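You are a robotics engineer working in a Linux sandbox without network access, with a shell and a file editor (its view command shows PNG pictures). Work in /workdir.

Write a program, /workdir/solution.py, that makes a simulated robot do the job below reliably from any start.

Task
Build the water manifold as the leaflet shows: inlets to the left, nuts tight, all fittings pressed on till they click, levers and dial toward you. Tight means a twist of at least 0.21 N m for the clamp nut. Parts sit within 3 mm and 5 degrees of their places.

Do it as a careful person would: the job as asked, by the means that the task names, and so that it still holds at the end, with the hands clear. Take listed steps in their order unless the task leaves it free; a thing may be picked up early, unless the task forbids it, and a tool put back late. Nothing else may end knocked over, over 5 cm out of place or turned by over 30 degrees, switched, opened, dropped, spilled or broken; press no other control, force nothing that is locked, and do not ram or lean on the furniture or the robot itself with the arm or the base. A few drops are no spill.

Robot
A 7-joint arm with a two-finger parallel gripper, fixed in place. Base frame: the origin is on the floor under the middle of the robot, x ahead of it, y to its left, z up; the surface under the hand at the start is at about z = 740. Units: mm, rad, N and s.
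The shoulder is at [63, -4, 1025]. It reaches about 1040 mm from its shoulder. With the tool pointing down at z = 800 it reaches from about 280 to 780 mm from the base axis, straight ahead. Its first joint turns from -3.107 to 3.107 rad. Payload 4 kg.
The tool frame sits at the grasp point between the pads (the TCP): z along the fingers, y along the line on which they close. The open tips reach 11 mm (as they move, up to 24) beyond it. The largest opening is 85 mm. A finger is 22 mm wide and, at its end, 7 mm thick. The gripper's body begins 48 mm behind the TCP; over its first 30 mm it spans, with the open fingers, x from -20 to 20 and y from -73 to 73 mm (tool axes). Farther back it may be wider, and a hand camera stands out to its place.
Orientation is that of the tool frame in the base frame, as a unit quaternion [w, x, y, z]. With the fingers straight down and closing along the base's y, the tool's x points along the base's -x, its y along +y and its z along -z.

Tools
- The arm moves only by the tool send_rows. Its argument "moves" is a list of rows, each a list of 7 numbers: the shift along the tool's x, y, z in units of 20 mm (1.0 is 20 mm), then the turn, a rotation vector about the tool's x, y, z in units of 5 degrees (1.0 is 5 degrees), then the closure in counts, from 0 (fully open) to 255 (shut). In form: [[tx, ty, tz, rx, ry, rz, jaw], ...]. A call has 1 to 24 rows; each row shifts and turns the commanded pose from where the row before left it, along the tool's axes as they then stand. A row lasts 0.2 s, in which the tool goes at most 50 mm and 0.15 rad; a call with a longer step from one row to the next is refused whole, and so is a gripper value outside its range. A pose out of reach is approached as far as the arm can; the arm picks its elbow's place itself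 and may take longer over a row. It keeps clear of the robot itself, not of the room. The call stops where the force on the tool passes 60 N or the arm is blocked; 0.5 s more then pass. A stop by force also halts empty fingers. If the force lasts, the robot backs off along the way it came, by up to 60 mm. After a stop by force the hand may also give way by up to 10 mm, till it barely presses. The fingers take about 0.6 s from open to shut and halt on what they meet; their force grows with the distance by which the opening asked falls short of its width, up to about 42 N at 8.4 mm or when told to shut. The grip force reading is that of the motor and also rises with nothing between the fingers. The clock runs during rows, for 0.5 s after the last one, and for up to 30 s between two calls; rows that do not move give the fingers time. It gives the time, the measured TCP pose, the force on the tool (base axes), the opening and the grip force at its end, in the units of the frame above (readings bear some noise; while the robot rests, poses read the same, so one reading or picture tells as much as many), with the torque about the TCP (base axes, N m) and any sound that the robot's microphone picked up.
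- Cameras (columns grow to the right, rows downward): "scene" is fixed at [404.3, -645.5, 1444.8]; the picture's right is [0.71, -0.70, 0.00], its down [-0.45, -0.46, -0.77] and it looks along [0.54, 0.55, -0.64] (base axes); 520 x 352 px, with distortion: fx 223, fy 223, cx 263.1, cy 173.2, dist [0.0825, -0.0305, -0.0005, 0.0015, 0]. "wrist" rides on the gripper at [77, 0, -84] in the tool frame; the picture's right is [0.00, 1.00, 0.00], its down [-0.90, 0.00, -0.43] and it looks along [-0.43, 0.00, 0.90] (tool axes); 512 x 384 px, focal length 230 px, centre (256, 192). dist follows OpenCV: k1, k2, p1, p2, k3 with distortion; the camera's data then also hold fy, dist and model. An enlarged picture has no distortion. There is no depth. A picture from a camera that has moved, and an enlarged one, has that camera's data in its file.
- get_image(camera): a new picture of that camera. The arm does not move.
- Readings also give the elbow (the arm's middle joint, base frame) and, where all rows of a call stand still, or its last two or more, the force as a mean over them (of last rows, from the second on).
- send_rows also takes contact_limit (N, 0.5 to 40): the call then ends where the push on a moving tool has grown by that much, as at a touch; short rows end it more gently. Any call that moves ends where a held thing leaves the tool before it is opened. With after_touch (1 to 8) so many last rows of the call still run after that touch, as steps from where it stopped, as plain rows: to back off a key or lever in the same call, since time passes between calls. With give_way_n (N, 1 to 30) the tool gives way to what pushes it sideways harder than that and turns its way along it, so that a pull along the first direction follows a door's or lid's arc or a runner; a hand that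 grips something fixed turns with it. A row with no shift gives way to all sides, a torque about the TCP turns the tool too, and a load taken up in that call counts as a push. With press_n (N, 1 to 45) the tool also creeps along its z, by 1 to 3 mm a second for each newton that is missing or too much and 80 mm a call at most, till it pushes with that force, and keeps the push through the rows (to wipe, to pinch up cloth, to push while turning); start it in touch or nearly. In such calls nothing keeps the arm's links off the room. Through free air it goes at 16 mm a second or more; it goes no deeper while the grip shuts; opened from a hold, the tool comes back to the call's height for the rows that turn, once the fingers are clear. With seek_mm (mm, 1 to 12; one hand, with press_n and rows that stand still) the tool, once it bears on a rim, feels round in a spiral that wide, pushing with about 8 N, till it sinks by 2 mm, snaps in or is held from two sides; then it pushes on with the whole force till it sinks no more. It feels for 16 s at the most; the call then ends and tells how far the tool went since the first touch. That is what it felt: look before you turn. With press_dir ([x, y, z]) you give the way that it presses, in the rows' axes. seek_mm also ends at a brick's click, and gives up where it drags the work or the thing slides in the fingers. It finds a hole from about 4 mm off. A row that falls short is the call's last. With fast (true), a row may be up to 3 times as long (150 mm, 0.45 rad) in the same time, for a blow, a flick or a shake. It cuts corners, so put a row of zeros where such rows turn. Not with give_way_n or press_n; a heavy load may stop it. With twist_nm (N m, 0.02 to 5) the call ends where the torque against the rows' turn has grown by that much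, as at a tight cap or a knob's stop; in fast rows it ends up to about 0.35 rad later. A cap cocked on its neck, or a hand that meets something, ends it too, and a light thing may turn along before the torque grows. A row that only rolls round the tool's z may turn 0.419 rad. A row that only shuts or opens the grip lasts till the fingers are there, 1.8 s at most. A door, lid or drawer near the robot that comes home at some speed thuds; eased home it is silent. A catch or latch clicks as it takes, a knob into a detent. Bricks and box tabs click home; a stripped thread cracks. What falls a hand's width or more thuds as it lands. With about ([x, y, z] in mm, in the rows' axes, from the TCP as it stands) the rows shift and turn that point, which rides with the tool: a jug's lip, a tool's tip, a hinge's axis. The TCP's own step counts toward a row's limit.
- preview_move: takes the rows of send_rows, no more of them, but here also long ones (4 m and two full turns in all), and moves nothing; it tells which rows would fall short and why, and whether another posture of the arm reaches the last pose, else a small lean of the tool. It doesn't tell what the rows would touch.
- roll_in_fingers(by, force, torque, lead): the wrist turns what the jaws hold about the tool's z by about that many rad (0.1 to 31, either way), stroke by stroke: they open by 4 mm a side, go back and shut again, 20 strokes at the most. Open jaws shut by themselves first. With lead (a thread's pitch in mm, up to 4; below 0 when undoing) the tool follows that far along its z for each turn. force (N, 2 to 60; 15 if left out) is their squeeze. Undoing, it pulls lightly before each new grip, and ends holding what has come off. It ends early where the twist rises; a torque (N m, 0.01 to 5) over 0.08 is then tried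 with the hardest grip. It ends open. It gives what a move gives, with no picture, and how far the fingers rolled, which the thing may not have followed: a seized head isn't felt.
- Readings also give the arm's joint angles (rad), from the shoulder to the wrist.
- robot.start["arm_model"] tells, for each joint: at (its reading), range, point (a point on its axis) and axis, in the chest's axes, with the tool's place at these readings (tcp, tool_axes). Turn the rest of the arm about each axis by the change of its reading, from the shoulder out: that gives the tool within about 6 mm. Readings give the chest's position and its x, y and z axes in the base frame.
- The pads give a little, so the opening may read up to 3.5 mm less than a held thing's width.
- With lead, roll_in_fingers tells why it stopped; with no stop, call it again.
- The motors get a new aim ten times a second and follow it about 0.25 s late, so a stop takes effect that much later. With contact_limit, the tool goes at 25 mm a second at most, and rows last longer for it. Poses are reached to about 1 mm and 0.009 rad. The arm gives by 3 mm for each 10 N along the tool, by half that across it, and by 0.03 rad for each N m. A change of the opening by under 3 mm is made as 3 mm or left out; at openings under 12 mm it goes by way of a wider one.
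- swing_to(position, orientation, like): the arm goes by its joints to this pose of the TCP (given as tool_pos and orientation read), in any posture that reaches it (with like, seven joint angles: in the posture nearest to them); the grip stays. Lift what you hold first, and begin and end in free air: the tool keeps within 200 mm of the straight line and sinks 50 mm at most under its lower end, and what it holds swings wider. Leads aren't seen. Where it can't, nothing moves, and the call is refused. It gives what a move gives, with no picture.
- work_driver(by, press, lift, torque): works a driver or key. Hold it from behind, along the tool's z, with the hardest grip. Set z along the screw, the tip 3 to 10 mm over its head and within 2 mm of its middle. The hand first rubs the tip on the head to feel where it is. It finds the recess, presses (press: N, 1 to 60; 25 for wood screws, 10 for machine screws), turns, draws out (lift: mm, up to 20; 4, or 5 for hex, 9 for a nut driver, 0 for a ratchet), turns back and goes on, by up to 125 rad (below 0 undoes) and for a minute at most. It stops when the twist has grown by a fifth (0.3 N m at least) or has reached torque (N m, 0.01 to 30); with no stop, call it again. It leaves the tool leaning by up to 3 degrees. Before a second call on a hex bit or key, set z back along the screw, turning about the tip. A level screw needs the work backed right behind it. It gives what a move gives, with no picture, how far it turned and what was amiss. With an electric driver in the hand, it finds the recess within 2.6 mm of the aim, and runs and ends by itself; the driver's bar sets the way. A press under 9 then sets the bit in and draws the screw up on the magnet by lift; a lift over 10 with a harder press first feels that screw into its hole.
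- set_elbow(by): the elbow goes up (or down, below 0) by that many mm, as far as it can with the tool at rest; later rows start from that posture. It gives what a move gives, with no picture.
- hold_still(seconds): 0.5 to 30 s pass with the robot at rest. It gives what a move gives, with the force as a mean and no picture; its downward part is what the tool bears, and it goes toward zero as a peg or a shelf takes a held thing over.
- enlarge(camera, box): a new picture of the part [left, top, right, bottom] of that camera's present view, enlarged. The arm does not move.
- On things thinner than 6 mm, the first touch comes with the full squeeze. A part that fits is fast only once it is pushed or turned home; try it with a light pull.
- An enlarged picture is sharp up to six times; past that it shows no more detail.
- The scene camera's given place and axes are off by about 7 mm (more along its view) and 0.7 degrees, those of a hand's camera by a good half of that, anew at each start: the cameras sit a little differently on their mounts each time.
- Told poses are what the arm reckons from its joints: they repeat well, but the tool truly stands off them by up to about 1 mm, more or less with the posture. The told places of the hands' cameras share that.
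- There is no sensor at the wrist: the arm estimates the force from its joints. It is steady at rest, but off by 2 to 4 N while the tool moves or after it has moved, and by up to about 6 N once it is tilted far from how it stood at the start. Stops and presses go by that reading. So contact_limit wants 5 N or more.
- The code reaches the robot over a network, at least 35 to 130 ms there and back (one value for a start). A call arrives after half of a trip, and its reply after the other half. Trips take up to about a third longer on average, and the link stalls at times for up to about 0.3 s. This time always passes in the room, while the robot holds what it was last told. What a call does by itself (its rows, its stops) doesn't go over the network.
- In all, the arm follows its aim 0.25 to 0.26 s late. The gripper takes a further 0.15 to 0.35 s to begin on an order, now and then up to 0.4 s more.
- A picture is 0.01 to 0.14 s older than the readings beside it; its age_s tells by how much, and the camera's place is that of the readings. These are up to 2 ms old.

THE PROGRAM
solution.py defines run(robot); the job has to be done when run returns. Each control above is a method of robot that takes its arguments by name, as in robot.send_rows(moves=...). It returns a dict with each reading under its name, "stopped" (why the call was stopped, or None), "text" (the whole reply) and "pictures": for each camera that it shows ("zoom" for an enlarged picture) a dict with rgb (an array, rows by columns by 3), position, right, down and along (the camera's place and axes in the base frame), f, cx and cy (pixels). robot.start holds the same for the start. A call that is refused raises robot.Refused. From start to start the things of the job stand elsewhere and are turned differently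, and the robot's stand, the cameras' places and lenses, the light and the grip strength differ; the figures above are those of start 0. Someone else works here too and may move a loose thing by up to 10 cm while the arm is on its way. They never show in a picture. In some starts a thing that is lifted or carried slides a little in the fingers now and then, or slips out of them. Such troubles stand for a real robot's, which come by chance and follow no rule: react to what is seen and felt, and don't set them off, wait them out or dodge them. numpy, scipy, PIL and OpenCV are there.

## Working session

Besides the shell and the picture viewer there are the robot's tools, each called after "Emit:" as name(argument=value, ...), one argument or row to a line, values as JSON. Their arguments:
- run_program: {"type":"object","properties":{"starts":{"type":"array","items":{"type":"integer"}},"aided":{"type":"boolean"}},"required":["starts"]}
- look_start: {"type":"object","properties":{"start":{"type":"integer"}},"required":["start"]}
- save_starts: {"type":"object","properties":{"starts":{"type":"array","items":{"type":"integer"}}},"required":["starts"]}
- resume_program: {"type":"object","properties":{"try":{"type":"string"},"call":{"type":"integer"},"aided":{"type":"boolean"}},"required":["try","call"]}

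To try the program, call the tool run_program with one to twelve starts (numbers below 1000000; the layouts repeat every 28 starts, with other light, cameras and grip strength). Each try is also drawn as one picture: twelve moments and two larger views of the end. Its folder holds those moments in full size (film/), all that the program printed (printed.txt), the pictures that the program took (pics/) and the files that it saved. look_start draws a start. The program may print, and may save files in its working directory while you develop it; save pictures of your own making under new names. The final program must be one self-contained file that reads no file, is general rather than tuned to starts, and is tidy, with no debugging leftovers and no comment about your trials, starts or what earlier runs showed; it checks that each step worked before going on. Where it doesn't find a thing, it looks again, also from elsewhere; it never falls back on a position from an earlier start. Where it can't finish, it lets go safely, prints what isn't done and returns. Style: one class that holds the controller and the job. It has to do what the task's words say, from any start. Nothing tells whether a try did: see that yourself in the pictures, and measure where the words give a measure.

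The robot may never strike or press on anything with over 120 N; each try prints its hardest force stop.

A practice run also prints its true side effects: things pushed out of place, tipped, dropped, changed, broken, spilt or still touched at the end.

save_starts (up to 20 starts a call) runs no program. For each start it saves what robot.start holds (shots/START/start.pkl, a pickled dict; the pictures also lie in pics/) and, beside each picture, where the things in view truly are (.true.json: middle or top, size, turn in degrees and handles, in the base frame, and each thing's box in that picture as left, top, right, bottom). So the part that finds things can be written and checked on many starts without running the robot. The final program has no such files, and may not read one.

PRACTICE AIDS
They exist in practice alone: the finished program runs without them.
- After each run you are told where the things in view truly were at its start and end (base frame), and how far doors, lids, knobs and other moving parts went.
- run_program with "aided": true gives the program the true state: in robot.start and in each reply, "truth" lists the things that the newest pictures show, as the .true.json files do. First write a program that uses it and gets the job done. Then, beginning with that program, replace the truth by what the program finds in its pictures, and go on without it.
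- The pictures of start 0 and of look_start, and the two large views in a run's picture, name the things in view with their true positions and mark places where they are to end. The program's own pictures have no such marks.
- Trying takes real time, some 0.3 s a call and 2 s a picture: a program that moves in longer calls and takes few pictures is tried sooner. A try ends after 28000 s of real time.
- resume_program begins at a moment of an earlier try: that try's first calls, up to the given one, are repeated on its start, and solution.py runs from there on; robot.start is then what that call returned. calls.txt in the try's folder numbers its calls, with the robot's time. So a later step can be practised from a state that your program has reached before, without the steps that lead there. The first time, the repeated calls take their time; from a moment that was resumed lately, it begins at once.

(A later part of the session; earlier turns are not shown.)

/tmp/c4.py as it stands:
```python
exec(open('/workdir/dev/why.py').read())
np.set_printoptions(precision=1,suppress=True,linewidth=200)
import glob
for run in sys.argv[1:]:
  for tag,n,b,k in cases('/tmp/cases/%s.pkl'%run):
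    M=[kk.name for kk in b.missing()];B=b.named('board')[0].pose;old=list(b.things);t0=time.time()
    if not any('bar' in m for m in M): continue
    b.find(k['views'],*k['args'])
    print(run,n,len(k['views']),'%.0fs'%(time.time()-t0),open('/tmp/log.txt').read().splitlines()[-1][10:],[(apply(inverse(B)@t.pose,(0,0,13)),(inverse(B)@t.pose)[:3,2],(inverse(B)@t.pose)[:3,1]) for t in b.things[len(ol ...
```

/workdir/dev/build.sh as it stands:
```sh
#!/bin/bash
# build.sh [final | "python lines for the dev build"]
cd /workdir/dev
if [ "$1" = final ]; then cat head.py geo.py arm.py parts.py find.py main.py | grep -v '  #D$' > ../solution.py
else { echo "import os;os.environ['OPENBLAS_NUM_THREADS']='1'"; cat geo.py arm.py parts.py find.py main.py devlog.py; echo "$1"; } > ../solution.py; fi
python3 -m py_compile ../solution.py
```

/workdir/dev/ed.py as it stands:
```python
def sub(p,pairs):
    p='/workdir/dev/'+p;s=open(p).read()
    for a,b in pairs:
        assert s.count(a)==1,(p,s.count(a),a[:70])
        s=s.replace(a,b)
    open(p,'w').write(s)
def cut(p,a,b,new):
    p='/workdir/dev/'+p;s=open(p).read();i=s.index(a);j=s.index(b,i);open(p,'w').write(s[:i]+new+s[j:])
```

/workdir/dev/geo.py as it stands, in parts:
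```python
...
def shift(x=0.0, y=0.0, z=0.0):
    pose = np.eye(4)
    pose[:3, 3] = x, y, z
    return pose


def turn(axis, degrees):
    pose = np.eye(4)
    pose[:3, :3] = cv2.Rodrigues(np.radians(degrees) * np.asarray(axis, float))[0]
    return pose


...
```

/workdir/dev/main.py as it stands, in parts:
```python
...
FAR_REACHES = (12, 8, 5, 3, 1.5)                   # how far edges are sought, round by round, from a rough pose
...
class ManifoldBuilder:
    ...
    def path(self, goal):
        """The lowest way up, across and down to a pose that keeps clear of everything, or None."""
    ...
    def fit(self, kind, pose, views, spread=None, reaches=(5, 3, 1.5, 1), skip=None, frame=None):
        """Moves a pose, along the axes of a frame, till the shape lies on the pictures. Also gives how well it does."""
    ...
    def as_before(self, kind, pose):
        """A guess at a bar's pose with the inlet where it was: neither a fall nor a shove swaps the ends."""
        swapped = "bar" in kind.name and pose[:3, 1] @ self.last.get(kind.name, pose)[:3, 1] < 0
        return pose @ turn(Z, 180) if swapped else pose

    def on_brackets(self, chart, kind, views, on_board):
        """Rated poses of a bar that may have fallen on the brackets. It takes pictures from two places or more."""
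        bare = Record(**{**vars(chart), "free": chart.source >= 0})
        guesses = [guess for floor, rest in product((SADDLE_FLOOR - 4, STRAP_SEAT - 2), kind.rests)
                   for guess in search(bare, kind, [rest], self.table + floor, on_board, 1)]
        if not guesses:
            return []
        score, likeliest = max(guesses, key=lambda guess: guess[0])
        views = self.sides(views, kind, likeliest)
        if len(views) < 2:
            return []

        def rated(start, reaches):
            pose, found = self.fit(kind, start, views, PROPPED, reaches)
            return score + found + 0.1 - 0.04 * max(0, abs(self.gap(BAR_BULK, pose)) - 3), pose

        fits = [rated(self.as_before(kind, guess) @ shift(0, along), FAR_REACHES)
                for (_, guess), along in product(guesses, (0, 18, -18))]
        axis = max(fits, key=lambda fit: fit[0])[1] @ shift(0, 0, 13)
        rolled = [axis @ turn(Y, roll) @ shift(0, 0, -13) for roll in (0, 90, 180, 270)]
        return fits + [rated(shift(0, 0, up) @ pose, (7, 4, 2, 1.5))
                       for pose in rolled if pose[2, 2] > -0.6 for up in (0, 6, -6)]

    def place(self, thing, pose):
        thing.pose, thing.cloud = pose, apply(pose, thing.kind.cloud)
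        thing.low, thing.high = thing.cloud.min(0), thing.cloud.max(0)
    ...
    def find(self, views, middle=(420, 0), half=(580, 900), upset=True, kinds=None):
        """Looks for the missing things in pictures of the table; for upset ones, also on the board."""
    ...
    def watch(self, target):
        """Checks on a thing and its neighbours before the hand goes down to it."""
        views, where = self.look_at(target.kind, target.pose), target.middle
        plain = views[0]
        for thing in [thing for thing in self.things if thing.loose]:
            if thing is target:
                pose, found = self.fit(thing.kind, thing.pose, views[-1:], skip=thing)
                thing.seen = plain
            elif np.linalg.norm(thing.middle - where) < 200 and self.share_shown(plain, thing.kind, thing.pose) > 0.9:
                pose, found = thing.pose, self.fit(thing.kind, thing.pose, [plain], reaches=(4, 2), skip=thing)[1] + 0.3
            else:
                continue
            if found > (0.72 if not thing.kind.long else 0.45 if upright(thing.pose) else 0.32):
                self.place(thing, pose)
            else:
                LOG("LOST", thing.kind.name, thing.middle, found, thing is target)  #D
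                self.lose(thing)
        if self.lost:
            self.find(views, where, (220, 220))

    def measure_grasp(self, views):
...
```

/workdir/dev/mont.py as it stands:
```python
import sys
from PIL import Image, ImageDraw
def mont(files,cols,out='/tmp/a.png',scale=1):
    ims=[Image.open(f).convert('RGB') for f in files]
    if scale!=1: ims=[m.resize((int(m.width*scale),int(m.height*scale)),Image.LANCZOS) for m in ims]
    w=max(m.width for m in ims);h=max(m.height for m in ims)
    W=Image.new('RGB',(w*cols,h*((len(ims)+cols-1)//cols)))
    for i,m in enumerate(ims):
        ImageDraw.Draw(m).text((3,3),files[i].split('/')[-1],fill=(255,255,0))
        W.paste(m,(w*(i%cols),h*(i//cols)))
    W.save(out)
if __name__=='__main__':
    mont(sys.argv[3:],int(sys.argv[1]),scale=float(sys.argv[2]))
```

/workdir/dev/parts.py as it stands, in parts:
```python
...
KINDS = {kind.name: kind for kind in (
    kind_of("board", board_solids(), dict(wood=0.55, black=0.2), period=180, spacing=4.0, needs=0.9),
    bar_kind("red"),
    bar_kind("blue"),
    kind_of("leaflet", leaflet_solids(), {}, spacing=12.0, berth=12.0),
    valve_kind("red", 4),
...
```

```bash
cd /workdir; python3 - <<'EOF'
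import sys;sys.path.insert(0,'dev')
from ed import *
sub('main.py',[
('''        fits = [rated(self.as_before(kind, guess) @ shift(0, along), FAR_REACHES)
                for (_, guess), along in product(guesses, (0, 18, -18))]
        axis = max(fits, key=lambda fit: fit[0])[1] @ shift(0, 0, 13)
        rolled = [axis @ turn(Y, roll) @ shift(0, 0, -13) for roll in (0, 90, 180, 270)]
        return fits + [rated(shift(0, 0, up) @ pose, (7, 4, 2, 1.5))
                       for pose in rolled if pose[2, 2] > -0.6 for up in (0, 6, -6)]
''','''        fits = [rated(self.as_before(kind, guess) @ shift(0, along), FAR_REACHES)
                for (_, guess), along in product(guesses, (0, 15, -15, 30, -30))]
        for _ in range(2):
            axis = max(fits, key=lambda fit: fit[0])[1] @ shift(0, 0, 13)
            rolled = [axis @ turn(Y, roll) @ shift(0, 0, -13) for roll in (0, 90, 180, 270)]
            fits += [rated(shift(0, 0, up) @ pose @ shift(0, along), (7, 4, 2, 1.5)) for pose in rolled
                     if pose[2, 2] > -0.6 for up, along in ((0, 0), (7, 0), (-7, 0), (0, 11), (0, -11))]
        return fits
'''),
('''            self.find(views, where, (220, 220))
''','''            self.find(views, where, (220, 220), kinds=[name for name in KINDS if "bar" not in name])
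'''),
])
EOF
dev/build.sh; (timeout 550 python3 /tmp/c4.py 033_start60 033_start62  > /tmp/o1.txt 2>&1 &) ; timeout 550 python3 /tmp/c4.py 033_start64 032_start62  > /tmp/o2.txt 2>&1; sleep 35; cat /tmp/o1.txt /tmp/o2.txt | sed 's/array//g;s/ind blue bar//;s/  */ /g'; grep -n "blue valve\|TROUBLE" runs/033_start55/log.txt | grep "plan\|TROUBLE\|LOST\|find" | tail -22 | cut -c1-180; cat dev/rp2.py
```

```text
033_start60 86 3 6s ((0.85 89) (0.83 89) (0.78 90)) []
033_start60 90 6 13s ((1.35 100) (1.34 101) (1.34 100)) [(([ 17.6, -22.6, 63.7]), ([-1. , -0. , -0.2]), ([-0., 1., 0.]))]
033_start60 94 9 16s ((1.19 91) (1.18 90) (1.18 92)) [(([ 16.7, -22.1, 63.9]), ([-1., -0., -0.]), ([-0., 1., 0.]))]
033_start60 120 15 6s ((0.73 85) (0.72 89) (0.71 89)) []
033_start60 148 18 16s ((1.41 101) (1.41 101) (1.39 101)) [(([ 17.4, -21.7, 66.2]), ([-1. , -0. , -0.2]), ([-0., 1., -0.]))]
033_start62 90 3 6s ((0.99 96) (0.86 89) (0.82 96)) []
033_start62 94 6 12s ((1.23 90) (1.23 90) (1.23 90)) [(([-40.1, 0.1, 34.8]), ([-1., 0., -0.]), ([ 0., 1., -0.]))]
033_start62 98 9 16s ((1.38 87) (1.38 87) (1.37 87)) [(([-40.5, 0.3, 34.7]), ([-1., 0., 0.]), ([0., 1., 0.]))]
033_start62 126 15 6s ((0.78 81) (0.73 89) (0.65 89)) []
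033_start62 154 18 16s ((1.26 89) (1.26 89) (1.26 85)) [(([-40.8, 0.5, 34.1]), ([-1., 0., 0.]), ([ 0., 1., -0.]))]
033_start64 92 3 5s ((0.78 89) (0.77 89) (0.77 89)) []
033_start64 96 6 12s ((1.40 99) (1.39 99) (1.39 99)) [(([18.4, -8.7, 64.1]), ([-1. , 0. , -0.2]), ([ 0., 1., -0.]))]
033_start64 102 9 16s ((1.23 84) (1.22 84) (1.21 84)) [(([17.8, -8.3, 61. ]), ([-1. , 0. , 0.1]), ([ 0., 1., -0.]))]
033_start64 128 15 7s ((1.00 101) (0.96 89) (0.70 89)) []
033_start64 156 18 6s ((0.73 95) (0.59 89) (0.57 90)) []
032_start62 82 3 5s ((0.73 97) (0.71 89) (0.60 90)) []
032_start62 107 15 14s ((1.15 98) (1.15 97) (1.11 99)) [(([18.9, -0.7, 65.1]), ([-1. , 0. , -0.1]), ([0., 1., 0.]))]
032_start62 135 18 16s ((1.19 91) (1.18 90) (1.17 90)) [(([18.1, -0.8, 63.6]), ([-1., 0., -0.]), ([0., 1., 0.]))]
216:#831 1518s p175 plan blue valve [480.9 -300.3 768.8] mount yaw 91 lean 0 w 28 q [-0.0 0.0 1.1 2.2]
226:#868 1564s p179 plan blue valve [382.9 -415.9 750.2] (to [437.0 -354.8 739.8] up) yaw 45 lean 35 w 28 q [0.3 -0.1 1.0 -0.7]
227:#873 1571s p181 plan blue valve [381.1 -418.7 750.2] (to [437.0 -354.8 739.8] up) yaw 45 lean 35 w 28 q [0.3 0.4 1.1 1.0]
231:#893 1602s p183 plan blue valve [440.0 -360.0 768.8] mount yaw 209 lean 0 w 20 q [0.3 0.5 1.5 -2.3]
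232:#897 1606s p185 plan blue valve [441.1 -359.2 768.8] mount yaw 210 lean 0 w 20 q [0.1 -0.0 1.1 -1.8]
241:#933 1651s p189 plan blue valve [607.2 -443.7 750.1] (to [514.8 -357.0 739.8] up) yaw 203 lean 25 w 28 q [-0.5 0.2 1.0 1.2]
242:#940 1669s p191 plan blue valve [608.1 -445.0 750.2] (to [514.8 -357.0 739.8] up) yaw 203 lean 25 w 20 q [0.4 -0.8 1.2 -1.4]
246:#961 1699s p193 plan blue valve [520.0 -360.0 768.8] mount yaw 239 lean 0 w 20 q [0.1 1.1 1.2 -2.5]
247:#966 1704s p195 plan blue valve [521.3 -357.5 768.8] mount yaw 249 lean 0 w 20 q [-0.3 0.2 1.2 -1.6]
256:#997 1744s p199 plan blue valve [483.6 -496.4 750.2] (to [469.0 -354.3 752.3] lying) yaw 32 lean 0 w 73 q [-0.6 0.2 1.0 1.4]
257:#1002 1753s p201 plan blue valve [482.9 -498.9 750.5] (to [469.0 -354.3 752.3] lying) yaw 33 lean 0 w 73 q [-0.1 0.1 1.3 1.4]
261:#1018 1777s p203 plan blue valve [440.0 -360.0 750.3] (to [437.0 -354.8 739.8] up) yaw 180 lean 25 w 20 q [0.4 -0.3 1.1 -0.5]
262:#1022 1782s p205 plan blue valve [441.9 -362.6 750.2] (to [437.0 -354.8 739.8] up) yaw 179 lean 25 w 20 q [0.5 -1.1 0.8 -1.1]
266:#1040 1809s p207 plan blue valve [440.0 -360.0 768.8] mount yaw 89 lean 0 w 28 q [0.1 0.8 1.6 -2.4]
267:#1050 1827s p209 plan blue valve [440.8 -360.2 768.8] mount yaw 94 lean 0 w 28 q [-0.3 0.2 1.1 2.2]
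277:#1084 1870s p213 TROUBLE InterruptedError() ((persist 1755) (advance 1720) (plan 1458))
278:#1089 1884s p216 find blue valve ((1.18 89) (1.06 93) (0.98 93) (0.64 90) (0.55 0) (0.55 0))
279:#1089 1884s p216 plan blue valve [361.0 89.2 750.3] (to [479.5 297.8 752.3] lying) yaw -70 lean 45 w 32 q [-0.0 0.0 1.0 -0.1]
280:#1094 1894s p218 TROUBLE InterruptedError() ((persist 1755) (advance 1720) (plan 1458))
281:#1101 1912s p221 find blue valve ((1.20 89) (1.08 90) (1.00 90) (0.64 90) (0.52 0) (0.48 0))
282:#1101 1912s p221 plan blue valve [360.8 89.1 750.2] (to [479.5 297.8 752.3] lying) yaw -70 lean 45 w 32 q [-0.0 0.0 1.0 -0.0]
283:#1106 1923s p223 TROUBLE RuntimeError('no blue valve can be taken from where it lies') ((do_step 1764) (persist 1755) (advance 1720) (plan 1455))
# rp2.py RUNDIR : replays a run and dumps the state at each plan() call to /tmp/plans/<start>_<call>.pkl
import pickle,sys,os
run_dir=os.path.abspath(sys.argv[1])
exec(open(run_dir+'/solution.py').read());os.makedirs('/tmp/rp',exist_ok=True);os.makedirs('/tmp/plans',exist_ok=True);os.chdir('/tmp/rp');DEV.draw=False
h=open(run_dir+'/rec.pkl','rb')
class Fake:
    class Refused(Exception): pass
    start=pickle.load(h)
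    def __getattr__(s,name):
        def f(**a):
            c,args,r=pickle.load(h);assert c==name,(c,name,DEV.n)
            for p in r['pictures'].values(): p['rgb']=cv2.imdecode(p['rgb'],1)
            return r
        return f
pl=ManifoldBuilder.plan
def p2(s,step):
    pickle.dump({**{k:v for k,v in s.__dict__.items() if k not in('robot','plain')},'things':[Record(**{**t.__dict__,'seen':None}) for t in s.things]},open('/tmp/plans/%s_%d.pkl'%(run_dir.split('start')[-1],DEV.n),'wb'))
    return pl(s,step)
ManifoldBuilder.plan=p2
try: run(Fake())
except (EOFError,AssertionError) as e: print('ended',repr(e))
```

```bash
cd /workdir; (timeout 900 python3 dev/rp2.py runs/033_start55 > /tmp/rp55.txt 2>&1 &); dev/build.sh "DEV.stress=1;DEV.kinds=('blue bar',);DEV.span=(10,100);DEV.stop_at=2"
```

```text
(no output)
```

Emit:
run_program(
  starts=[60,62,64,48],
)

```text
start 60: the program ran to its end; ended at 384 s after 205 calls; force stops 0; side effects: none; picture: runs/035_start60/film.png
truly, at the start (base frame, mm): red manifold bar middle [487.0, 466.0, 762.0], turned -46.0 degrees; blue manifold bar middle [464.0, 413.0, 762.0], turned -46.0 degrees; clamp strap middle [275.0, 672.0, 745.0], turned -173.0 degrees; clamp strap middle [779.0, 306.0, 745.0], turned -76.0 degrees; red push-fit valve middle [218.0, 318.0, 751.0], turned -6.0 degrees; red push-fit valve middle [125.0, 484.0, 751.0], turned 85.0 degrees; white stop cap middle [199.0, 747.0, 753.0], turned -20.0 degrees; red push-fit valve middle [8.0, 535.0, 751.0], turned 3.0 degrees; red push-fit valve middle [105.0, 594.0, 751.0], turned 42.0 degrees; blue push-fit valve middle [629.0, 250.0, 751.0], turned -62.0 degrees; blue push-fit valve middle [582.0, 177.0, 751.0], turned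 -43.0 degrees; blue push-fit valve middle [511.0, 135.0, 751.0], turned -49.0 degrees; pressure gauge middle [608.0, 410.0, 751.0], turned -64.0 degrees; blue push-fit valve middle [719.0, 164.0, 751.0], turned 131.0 degrees; blue push-fit valve middle [426.0, 168.0, 751.0], turned 139.0 degrees; clamp nut middle [158.0, 402.0, 749.0], turned 52.0 degrees
truly, at the end (base frame, mm): red manifold bar middle [381.0, 398.0, 786.0], turned -45.0 degrees; blue manifold bar middle [323.0, 341.0, 786.0], turned -45.0 degrees; clamp strap middle [275.0, 672.0, 745.0], turned -173.0 degrees; clamp strap middle [779.0, 306.0, 745.0], turned -76.0 degrees; red push-fit valve middle [218.0, 318.0, 751.0], turned -6.0 degrees; red push-fit valve middle [125.0, 484.0, 751.0], turned 85.0 degrees; red push-fit valve middle [8.0, 535.0, 751.0], turned 3.0 degrees; red push-fit valve middle [105.0, 594.0, 751.0], turned 42.0 degrees; blue push-fit valve middle [629.0, 250.0, 751.0], turned -62.0 degrees; blue push-fit valve middle [582.0, 177.0, 751.0], turned -43.0 degrees; blue push-fit valve middle [511.0, 135.0, 751.0], turned -49.0 degrees; pressure gauge middle [608.0, 410.0, 751.0], turned -64.0 degrees; blue push-fit valve middle [719.0, 164.0, 751.0], turned 131.0 degrees; blue push-fit valve middle [426.0, 168.0, 751.0], turned 139.0 degrees; clamp nut middle [158.0, 402.0, 749.0], turned 52.0 degrees; clamp nut middle [729.0, 61.0, 749.0], turned 111.0 degrees
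Not finished: dev stop. Still to be put in: red bar, blue bar, strap, strap, nut, nut, red valve, red valve, red valve, red valve, cap, cap, blue valve, blue valve, blue valve, blue valve, blue valve, gauge
troubles 5 calls 205 t 383 cpu 111 wall 355

start 62: the program ran to its end; ended at 265 s after 139 calls; force stops 0; side effects: none; picture: runs/035_start62/film.png
truly, at the start (base frame, mm): red manifold bar middle [475.0, 550.0, 762.0], turned -45.0 degrees; blue manifold bar middle [435.0, 510.0, 762.0], turned -45.0 degrees; clamp strap middle [126.0, 809.0, 745.0], turned 156.0 degrees; clamp strap middle [746.0, 198.0, 745.0], turned -61.0 degrees; red push-fit valve middle [178.0, 602.0, 751.0], turned 93.0 degrees; red push-fit valve middle [221.0, 849.0, 751.0], turned -132.0 degrees; white stop cap middle [428.0, 694.0, 753.0], turned -75.0 degrees; red push-fit valve middle [127.0, 647.0, 751.0], turned -61.0 degrees; red push-fit valve middle [241.0, 409.0, 751.0], turned -5.0 degrees; white stop cap middle [45.0, 656.0, 753.0], turned -10.0 degrees; blue push-fit valve middle [567.0, 110.0, 751.0], turned 91.0 degrees; blue push-fit valve middle [729.0, 367.0, 751.0], turned 131.0 degrees; blue push-fit valve middle [574.0, 254.0, 751.0], turned 112.0 degrees; pressure gauge middle [401.0, 200.0, 751.0], turned -155.0 degrees; blue push-fit valve middle [476.0, 128.0, 751.0], turned -96.0 degrees; blue push-fit valve middle [496.0, 646.0, 751.0], turned 65.0 degrees
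truly, at the end (base frame, mm): red manifold bar middle [380.0, 468.0, 786.0], turned -45.0 degrees; blue manifold bar middle [323.0, 413.0, 786.0], turned -45.0 degrees; clamp strap middle [126.0, 809.0, 745.0], turned 156.0 degrees; clamp strap middle [746.0, 198.0, 745.0], turned -61.0 degrees; red push-fit valve middle [178.0, 602.0, 751.0], turned 93.0 degrees; red push-fit valve middle [221.0, 849.0, 751.0], turned -132.0 degrees; white stop cap middle [428.0, 694.0, 753.0], turned -75.0 degrees; red push-fit valve middle [127.0, 647.0, 751.0], turned -61.0 degrees; red push-fit valve middle [241.0, 409.0, 751.0], turned -5.0 degrees; white stop cap middle [45.0, 656.0, 753.0], turned -10.0 degrees; blue push-fit valve middle [567.0, 110.0, 751.0], turned 91.0 degrees; blue push-fit valve middle [729.0, 367.0, 751.0], turned 131.0 degrees; blue push-fit valve middle [574.0, 254.0, 751.0], turned 112.0 degrees; pressure gauge middle [401.0, 200.0, 751.0], turned -155.0 degrees; blue push-fit valve middle [476.0, 128.0, 751.0], turned -96.0 degrees; blue push-fit valve middle [496.0, 646.0, 751.0], turned 65.0 degrees
Not finished: dev stop. Still to be put in: red bar, blue bar, strap, strap, nut, nut, red valve, red valve, red valve, red valve, cap, cap, blue valve, blue valve, blue valve, blue valve, blue valve, gauge
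troubles 3 calls 139 t 265 cpu 59 wall 251

start 64: the program ran to its end; ended at 204 s after 107 calls; force stops 0; side effects: none; picture: runs/035_start64/film.png
truly, at the start (base frame, mm): red manifold bar middle [644.0, -46.0, 762.0], turned -99.0 degrees; blue manifold bar middle [568.0, -47.0, 762.0], turned -90.0 degrees; clamp strap middle [676.0, 232.0, 745.0], turned 34.0 degrees; clamp strap middle [591.0, -322.0, 745.0], turned -95.0 degrees; red push-fit valve middle [552.0, 230.0, 751.0], turned 142.0 degrees; red push-fit valve middle [601.0, 359.0, 751.0], turned 98.0 degrees; white stop cap middle [435.0, 285.0, 753.0], turned 10.0 degrees; red push-fit valve middle [331.0, 241.0, 751.0], turned -59.0 degrees; red push-fit valve middle [332.0, -33.0, 751.0], turned 80.0 degrees; white stop cap middle [431.0, 173.0, 753.0], turned 90.0 degrees; blue push-fit valve middle [524.0, -264.0, 751.0], turned -10.0 degrees; blue push-fit valve middle [470.0, -442.0, 751.0], turned -12.0 degrees; blue push-fit valve middle [391.0, -374.0, 751.0], turned 65.0 degrees; pressure gauge middle [491.0, -612.0, 751.0], turned 103.0 degrees; blue push-fit valve middle [423.0, -293.0, 751.0], turned -167.0 degrees; blue push-fit valve middle [632.0, -559.0, 751.0], turned -43.0 degrees
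truly, at the end (base frame, mm): red manifold bar middle [501.0, -38.0, 786.0], turned -90.0 degrees; blue manifold bar middle [475.0, -42.0, 822.0], turned -90.0 degrees; clamp strap middle [676.0, 232.0, 745.0], turned 34.0 degrees; clamp strap middle [591.0, -322.0, 745.0], turned -95.0 degrees; red push-fit valve middle [552.0, 230.0, 751.0], turned 142.0 degrees; red push-fit valve middle [601.0, 359.0, 751.0], turned 98.0 degrees; white stop cap middle [435.0, 285.0, 753.0], turned 10.0 degrees; red push-fit valve middle [331.0, 241.0, 751.0], turned -59.0 degrees; red push-fit valve middle [332.0, -33.0, 751.0], turned 80.0 degrees; white stop cap middle [431.0, 173.0, 753.0], turned 90.0 degrees; blue push-fit valve middle [524.0, -264.0, 751.0], turned -10.0 degrees; blue push-fit valve middle [470.0, -442.0, 751.0], turned -12.0 degrees; blue push-fit valve middle [391.0, -374.0, 751.0], turned 65.0 degrees; pressure gauge middle [491.0, -612.0, 751.0], turned 103.0 degrees; blue push-fit valve middle [423.0, -293.0, 751.0], turned -167.0 degrees; blue push-fit valve middle [632.0, -559.0, 751.0], turned -43.0 degrees
Not finished: no blue bar can be taken from where it lies. Still to be put in: red bar, blue bar, strap, strap, nut, nut, red valve, red valve, red valve, red valve, cap, cap, blue valve, blue valve, blue valve, blue valve, blue valve, gauge
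troubles 5 calls 107 t 204 cpu 66 wall 222

start 48: the program ran to its end; ended at 638 s after 334 calls; force stops 0; side effects: none; picture: runs/035_start48/film.png
truly, at the start (base frame, mm): red manifold bar middle [417.0, 563.0, 762.0], turned -51.0 degrees; blue manifold bar middle [385.0, 496.0, 762.0], turned -46.0 degrees; clamp strap middle [190.0, 781.0, 745.0], turned -138.0 degrees; clamp strap middle [655.0, 393.0, 745.0], turned 178.0 degrees; red push-fit valve middle [132.0, 449.0, 751.0], turned -170.0 degrees; red push-fit valve middle [18.0, 724.0, 751.0], turned 39.0 degrees; white stop cap middle [-17.0, 651.0, 753.0], turned 22.0 degrees; red push-fit valve middle [23.0, 832.0, 751.0], turned 110.0 degrees; red push-fit valve middle [123.0, 581.0, 751.0], turned -168.0 degrees; white stop cap middle [136.0, 664.0, 753.0], turned -90.0 degrees; blue push-fit valve middle [549.0, 207.0, 751.0], turned 138.0 degrees; blue push-fit valve middle [717.0, 150.0, 751.0], turned -133.0 degrees; blue push-fit valve middle [660.0, 208.0, 751.0], turned -107.0 degrees; pressure gauge middle [413.0, 172.0, 751.0], turned -49.0 degrees; blue push-fit valve middle [485.0, 276.0, 753.0], turned -59.0 degrees; blue push-fit valve middle [573.0, 128.0, 751.0], turned -131.0 degrees
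truly, at the end (base frame, mm): red manifold bar middle [346.0, 433.0, 786.0], turned -45.0 degrees; blue manifold bar middle [333.0, 427.0, 820.0], turned -45.0 degrees; clamp strap middle [190.0, 781.0, 745.0], turned -138.0 degrees; clamp strap middle [655.0, 393.0, 745.0], turned 178.0 degrees; red push-fit valve middle [132.0, 449.0, 751.0], turned -170.0 degrees; red push-fit valve middle [18.0, 724.0, 751.0], turned 39.0 degrees; white stop cap middle [-17.0, 651.0, 753.0], turned 22.0 degrees; red push-fit valve middle [23.0, 832.0, 751.0], turned 110.0 degrees; red push-fit valve middle [123.0, 581.0, 751.0], turned -168.0 degrees; white stop cap middle [136.0, 664.0, 753.0], turned -90.0 degrees; blue push-fit valve middle [549.0, 207.0, 751.0], turned 138.0 degrees; blue push-fit valve middle [717.0, 150.0, 751.0], turned -133.0 degrees; blue push-fit valve middle [660.0, 208.0, 751.0], turned -107.0 degrees; pressure gauge middle [413.0, 172.0, 751.0], turned -49.0 degrees; blue push-fit valve middle [485.0, 276.0, 753.0], turned -60.0 degrees; blue push-fit valve middle [573.0, 128.0, 751.0], turned -131.0 degrees
Not finished: the blue bar would not go in. Still to be put in: red bar, blue bar, strap, strap, nut, nut, red valve, red valve, red valve, red valve, cap, cap, blue valve, blue valve, blue valve, blue valve, blue valve, gauge
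troubles 26 calls 334 t 638 cpu 175 wall 561
```

```bash
cd /workdir; for s in 60 62 64 48; do echo == $s; grep -A32 FORCED runs/035_start$s/log.txt | cut -c1-170 | head -$([ $s = 48 ] && echo 22 || echo 33); done; python3 dev/mont.py 2 1.2 runs/035_start64/pics/$(ls runs/035_start64/pics | grep wrist.png | tail -1) runs/035_start48/pics/$(ls runs/035_start48/pics | grep wrist.png | tail -1) runs/035_start48/pics/$(ls runs/035_start48/pics | grep wrist.png | tail -2 | head -1) runs/035_start48/film/11*
```

```text
== 60
#80 134s p24 FORCED blue bar 21.55 [-52.2 16.7 131.5]
#80 134s p24 TROUBLE InterruptedError() ((persist 1810) (advance 1790) (drop 1908))
#87 142s p27 find blue bar ((0.71 92) (0.68 87) (0.67 90))
#91 151s p30 find blue bar ((1.05 80) (1.03 69) (1.03 95))
#91 151s p30 plan blue bar [322.1 334.0 780.4] (to [526.0 440.0 754.2] lying) yaw 45 lean 0 w 30 q [-0.2 0.2 0.9 -0.6]
#94 171s p31 plan blue bar [320.9 335.4 780.4] (to [526.0 440.0 754.2] lying) yaw 45 lean 0 w 30 q [-0.0 0.0 0.9 -0.1]
#100 181s p31 BLOCKED [-0.8 0.4 -15.4 -0.2 -0.2 0.1]
#100 181s p31 TROUBLE InterruptedError() ((persist 1810) (advance 1789) (pick 1541) (reach_in 1538))
#101 183s p31 plan blue bar [320.9 335.4 780.4] (to [526.0 440.0 754.2] lying) yaw 45 lean 0 w 30 q [-0.0 0.0 0.8 -0.2]
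#104 187s p32 plan blue bar [321.1 335.8 780.4] (to [526.0 440.0 754.2] lying) yaw 45 lean 0 w 30 q [-0.0 0.0 0.9 -0.2]
#109 196s p32 BLOCKED [-0.5 0.7 -15.1 -0.2 -0.2 0.0]
#109 196s p32 TROUBLE InterruptedError() ((persist 1810) (advance 1789) (pick 1541) (reach_in 1538))
#110 198s p32 plan blue bar [321.1 335.8 780.4] (to [526.0 440.0 754.2] lying) yaw 45 lean 14 w 30 q [-0.0 0.0 0.8 -0.2]
#113 203s p33 LOST blue bar [321.1 335.8 780.4] 0.30 True
#118 208s p36 find blue bar ((0.91 56) (0.80 91) (0.70 89))
#122 217s p39 find blue bar ((1.21 125) (1.18 123) (1.13 115))
#122 217s p39 TROUBLE InterruptedError() ((persist 1810) (advance 1775) (plan 1513))
#126 235s p42 find blue bar ((0.90 125) (0.77 89) (0.77 91))
#130 243s p45 find blue bar ((1.31 48) (1.29 48) (1.29 49))
#130 243s p45 plan blue bar [322.8 333.4 794.2] (to [526.0 440.0 754.2] lying) yaw 45 lean 14 w 30 q [-0.3 0.1 0.9 -0.5]
#133 267s p46 plan blue bar [321.7 332.8 794.2] (to [526.0 440.0 754.2] lying) yaw 45 lean 14 w 30 q [-0.2 0.1 1.3 -0.2]
#141 282s p46 pick blue bar 14.80 [-2.1 0.7 0.1 0.1 -0.0 -0.0]
#145 289s p47 grasp blue bar [-0.3 0.2 0.7 -0.0 2.3 0.2] 0.74
#148 294s p47 down [-0.2 0.1 -0.0] [-0.1 -0.3 -0.8] [0.0 -0.5 -0.4]
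#151 298s p47 plan blue bar [500.0 440.0 754.2] rake yaw 30 lean 0 w 28 q [0.1 0.4 0.4 -0.7]
#153 301s p48 plan blue bar [499.5 440.6 754.2] rake yaw 29 lean 0 w 28 q [-0.2 0.1 1.2 -0.4]
#167 321s p48 plan blue bar [522.3 453.9 760.7] mount yaw 119 lean 0 w 40 q [-0.1 0.1 1.3 -0.3]
#171 328s p49 LOST blue bar [522.3 453.9 760.7] 0.24 True
#177 334s p52 find blue bar ((1.24 0) (1.05 90) (0.97 90))
#177 334s p52 plan blue bar [515.7 450.9 762.2] mount yaw 122 lean 0 w 40 q [-0.2 0.1 1.1 -0.2]
#180 346s p53 plan blue bar [515.3 451.0 762.2] mount yaw 121 lean 0 w 40 q [-0.5 0.4 1.3 1.2]
#187 356s p53 pick blue bar 26.00 [0.2 0.4 -0.9 -0.0 -0.3 0.2]
#192 363s p54 grasp blue bar [0.0 -0.6 0.6 0.0 -0.0 -0.1] 0.90
== 62
#102 182s p28 FORCED blue bar 83.99 [9.2 9.0 131.4]
#102 182s p28 TROUBLE InterruptedError() ((persist 1810) (advance 1790) (drop 1908))
#109 192s p31 find blue bar ((1.18 97) (1.13 98) (1.13 98))
#113 206s p34 find blue bar ((1.32 0) (1.32 0) (1.31 0))
#113 206s p34 plan blue bar [382.0 462.4 828.8] mount yaw 135 lean 0 w 40 q [-0.2 0.2 0.9 -0.5]
#116 228s p35 plan blue bar [382.0 462.1 828.8] mount yaw 135 lean 0 w 40 q [-0.2 0.2 1.3 1.3]
#121 236s p35 pick blue bar 26.00 [-0.2 0.1 -0.0 0.4 0.1 -0.2]
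#125 241s p36 grasp blue bar [-0.0 -1.5 -1.7 -0.0 0.0 0.3] 0.86
#125 241s p36 aim blue bar [331.3 402.2 763.7] [-0.3 -0.7 0.0] 0.89
#133 252s p36 enter blue bar (0 0) 22.55 21.70 [0.8 -0.0] [1.3 -1.3 1.0]
#137 257s p37 inspect blue bar [1.0 -0.7 0.4 -0.0 0.0 0.1] 0.55
#137 257s p37 == step 2 strap cpu 59.87
#137 257s p37 TROUBLE RuntimeError('dev stop') ((build 1841) (step 1921))
#139 265s p37 end
== 64
#87 143s p24 FORCED blue bar 48.16 [-27.8 12.5 131.7]
#87 143s p24 TROUBLE InterruptedError() ((persist 1810) (advance 1790) (drop 1908))
#94 151s p27 find blue bar ((0.81 89) (0.73 89) (0.65 88))
#98 160s p30 find blue bar ((1.09 121) (1.03 60) (1.02 67))
#98 160s p30 TROUBLE InterruptedError() ((persist 1810) (advance 1775) (plan 1513))
#102 177s p33 find blue bar ((1.04 120) (1.04 89) (1.04 89))
#102 177s p33 TROUBLE InterruptedError() ((persist 1810) (advance 1775) (plan 1513))
#106 194s p36 find blue bar ((1.01 120) (0.70 86) (0.67 89))
#106 194s p36 TROUBLE RuntimeError('no blue bar can be taken from where it lies') ((do_step 1819) (persist 1810) (advance 1775) (plan 1510))
#106 194s p36 TROUBLE RuntimeError('no blue bar can be taken from where it lies') ((do_step 1819) (persist 1810) (advance 1775) (plan 1510))
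#107 204s p36 end
== 48
#84 142s p24 FORCED blue bar 39.62 [-35.4 13.2 130.8]
#84 142s p24 TROUBLE InterruptedError() ((persist 1810) (advance 1790) (drop 1908))
#91 150s p27 find blue bar ((1.18 93) (1.17 93) (1.17 93))
#91 150s p27 plan blue bar [333.4 396.8 810.6] (to [454.0 500.0 754.7] lying) yaw -44 lean 0 w 41 q [-0.2 0.1 1.0 -0.2]
#94 171s p28 LOST blue bar [333.4 396.8 810.6] 0.28 True
#99 176s p31 find blue bar ((0.97 90) (0.95 91) (0.80 90))
#103 185s p34 find blue bar ((1.18 81) (1.06 66) (1.05 81))
#103 185s p34 plan blue bar [332.0 428.3 816.8] (to [447.0 497.5 754.7] lying) yaw 44 lean 0 w 30 q [-0.3 0.1 0.9 -0.5]
#105 205s p35 LOST blue bar [332.0 428.3 816.8] 0.31 True
#109 207s p38 find blue bar ((1.36 53) (1.34 55) (1.34 54))
#109 207s p38 plan blue bar [331.9 429.1 816.6] (to [466.5 508.7 740.2] up) yaw 45 lean 14 w 30 q [-0.3 0.1 1.0 -0.2]
#111 224s p39 plan blue bar [328.4 426.9 816.6] (to [466.5 508.7 740.2] up) yaw 44 lean 14 w 30 q [-0.2 0.1 1.6 -0.2]
#115 230s p39 BLOCKED [1.0 -0.1 -3.1 -0.2 0.1 0.0]
#115 230s p39 TROUBLE InterruptedError() ((persist 1810) (advance 1789) (pick 1541) (reach_in 1538))
#116 232s p39 plan blue bar [328.4 426.9 816.6] (to [466.5 508.7 740.2] up) yaw 44 lean 25 w 30 q [-0.2 0.1 1.5 -0.2]
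#119 237s p40 plan blue bar [328.1 425.8 816.6] (to [466.5 508.7 740.2] up) yaw 44 lean 14 w 30 q [-0.2 0.1 2.0 -0.3]
#125 246s p40 BLOCKED [1.9 0.4 -3.1 0.1 -0.1 -0.2]
#125 246s p40 TROUBLE InterruptedError() ((persist 1810) (advance 1789) (pick 1541) (reach_in 1538))
#126 248s p40 plan blue bar [328.1 425.8 816.6] (to [513.0 442.5 754.7] lying) yaw 44 lean 14 w 30 q [-0.2 0.1 1.5 -0.3]
#129 254s p41 plan blue bar [332.1 428.8 816.6] (to [513.0 442.5 754.7] lying) yaw 44 lean 14 w 30 q [-0.2 0.2 0.7 -0.5]
#134 264s p41 pick blue bar 24.00 [-0.2 0.4 0.3 -0.0 0.0 -0.0]
#135 265s p41 TROUBLE InterruptedError() ((persist 1810) (advance 1789) (pick 1546))
```

View /tmp/a.png

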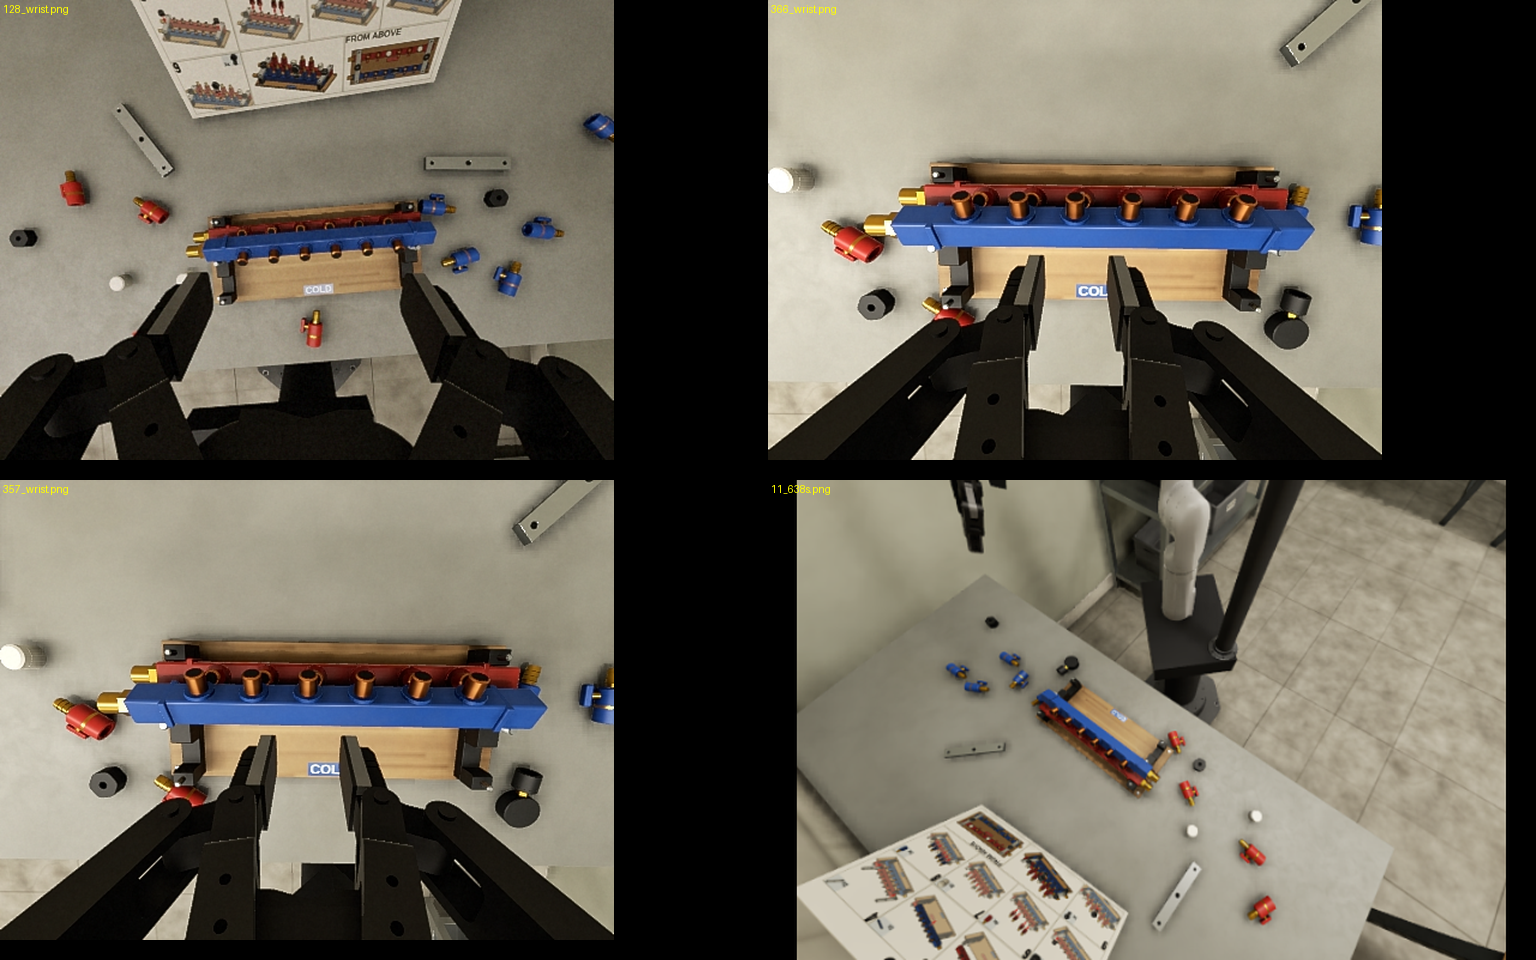

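```bash
cd /workdir; cat /tmp/rp55.txt | tail -2; ls /tmp/plans/55_* | wc -l; ls /tmp/plans/55_* | sort -t_ -k2 -n | tail -5; cat dev/t3.py; python3 dev/mont.py 2 1.3 runs/033_start55/pics/$(ls runs/033_start55/pics | grep wrist.png | sort -n | sed -n 2p) $(ls runs/033_start55/fits/1094*bluevalve* | head -1); grep -n "find blue valve" runs/033_start55/log.txt | head -2
```

```text
  File "<string>", line 1772, in review
AttributeError: 'NoneType' object has no attribute 'pose'
85
/tmp/plans/55_1111.pkl
/tmp/plans/55_1127.pkl
/tmp/plans/55_1131.pkl
/tmp/plans/55_1150.pkl
/tmp/plans/55_1156.pkl
import pickle,time,os,sys
exec(open('/workdir/dev/why.py').read())
def dry(f):
    b=ManifoldBuilder.__new__(ManifoldBuilder);b.__dict__.update(pickle.load(open(f,'rb')))
    for t in b.things: t.kind=KINDS[t.kind.name]
    B=b.named('board')[0]
    if B.pose[0,0]<0: b.place(B,B.pose@turn(Z,180))
    b.bound();b.used=[];b.blocked=[];b.doubts=9;b.joints=np.zeros(7);b.pose=turn(Z,15)@hand_at((570,0,1110),0,25);n=[0];b.joints=joints_for(b.arm,b.pose)
    H=[]
    def move(*p,**k):
        b.pose=p[-1];n[0]+=len(p);q=joints_for(b.arm,b.pose);b.joints=q if q is not None else np.zeros(7)
        if b.held and not upright(b.held.pose): H.append(max(apply(x@b.grasp,b.held.kind.form.middle)[2] for x in p)-b.table)
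    b.call=lambda c,**k:(H.append(999),move(pose_of(k["position"],k["orientation"]))) if c=="swing_to" else 0;b.move=move;out=[];t0=time.process_time();worst=0
    for st in STEPS:
        o=''
        try:
            for it in range(5):
                t=time.process_time();p=b.plan(st);worst=max(worst,time.process_time()-t);b.opening=40
                b.travel(b.hover(p.hold.hand));th=p.thing;was=upright(th.pose)
                if p.seat is None and p.spot is None: o+='R';b.place(th,p.end);continue
                b.held,b.hold,b.grasp,b.opening=th,p.hold,inverse(p.hold.hand)@th.pose,p.hold.width
                L=shift(0,0,25)@p.hold.hand;move(L);H.pop() if b.held and not upright(b.held.pose) else 0
                goal=p.spot if p.seat is None else b.named(st.base)[0].pose@p.seat
                b.travel(shift(0,0,42 if p.seat is None else 80)@b.setting(goal,b.grasp,b.hold));b.place(th,goal);b.held=None;move(b.hover(goal@inverse(b.grasp)))
                if p.seat is not None: th.loose=False;o+='m';break
                o+='x' if th.kind is not st.kind else 's' if upright(goal) and not was else 'F' if p.hold.width==58 else 'f'
        except (RuntimeError,InterruptedError) as e: o+='!'+repr(e)[:22];b.held=None
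        out.append(o)
        if o[-1]!='m':
            pickle.dump({k:v for k,v in b.__dict__.items() if k not in("move","call")},open('/tmp/fail_%s.pkl'%f.split('/')[-2],'wb'))
            for t in b.named(st.kind.name):
                if t.loose: print('  ',t.kind.name,t.middle.round(),round(heading(t.pose[:3,2 if not upright(t.pose) else 0])),[reasons(b,t,q) for q in ('mount','fetch')])
            break
    print(f.split('/')[-2],' '.join(out),'cpu %.0f worst %.1f rows %d'%(time.process_time()-t0,worst,n[0]),np.percentile(H or [0],(10,50,90,100)).round())
for f in sys.argv[1:]: dry(f)
8:#44 67s p20 find blue valve ((1.41 89) (1.39 89) (1.31 89) (1.16 89) (1.12 90) (0.75 90) (0.70 90))
278:#1089 1884s p216 find blue valve ((1.18 89) (1.06 93) (0.98 93) (0.64 90) (0.55 0) (0.55 0))
```

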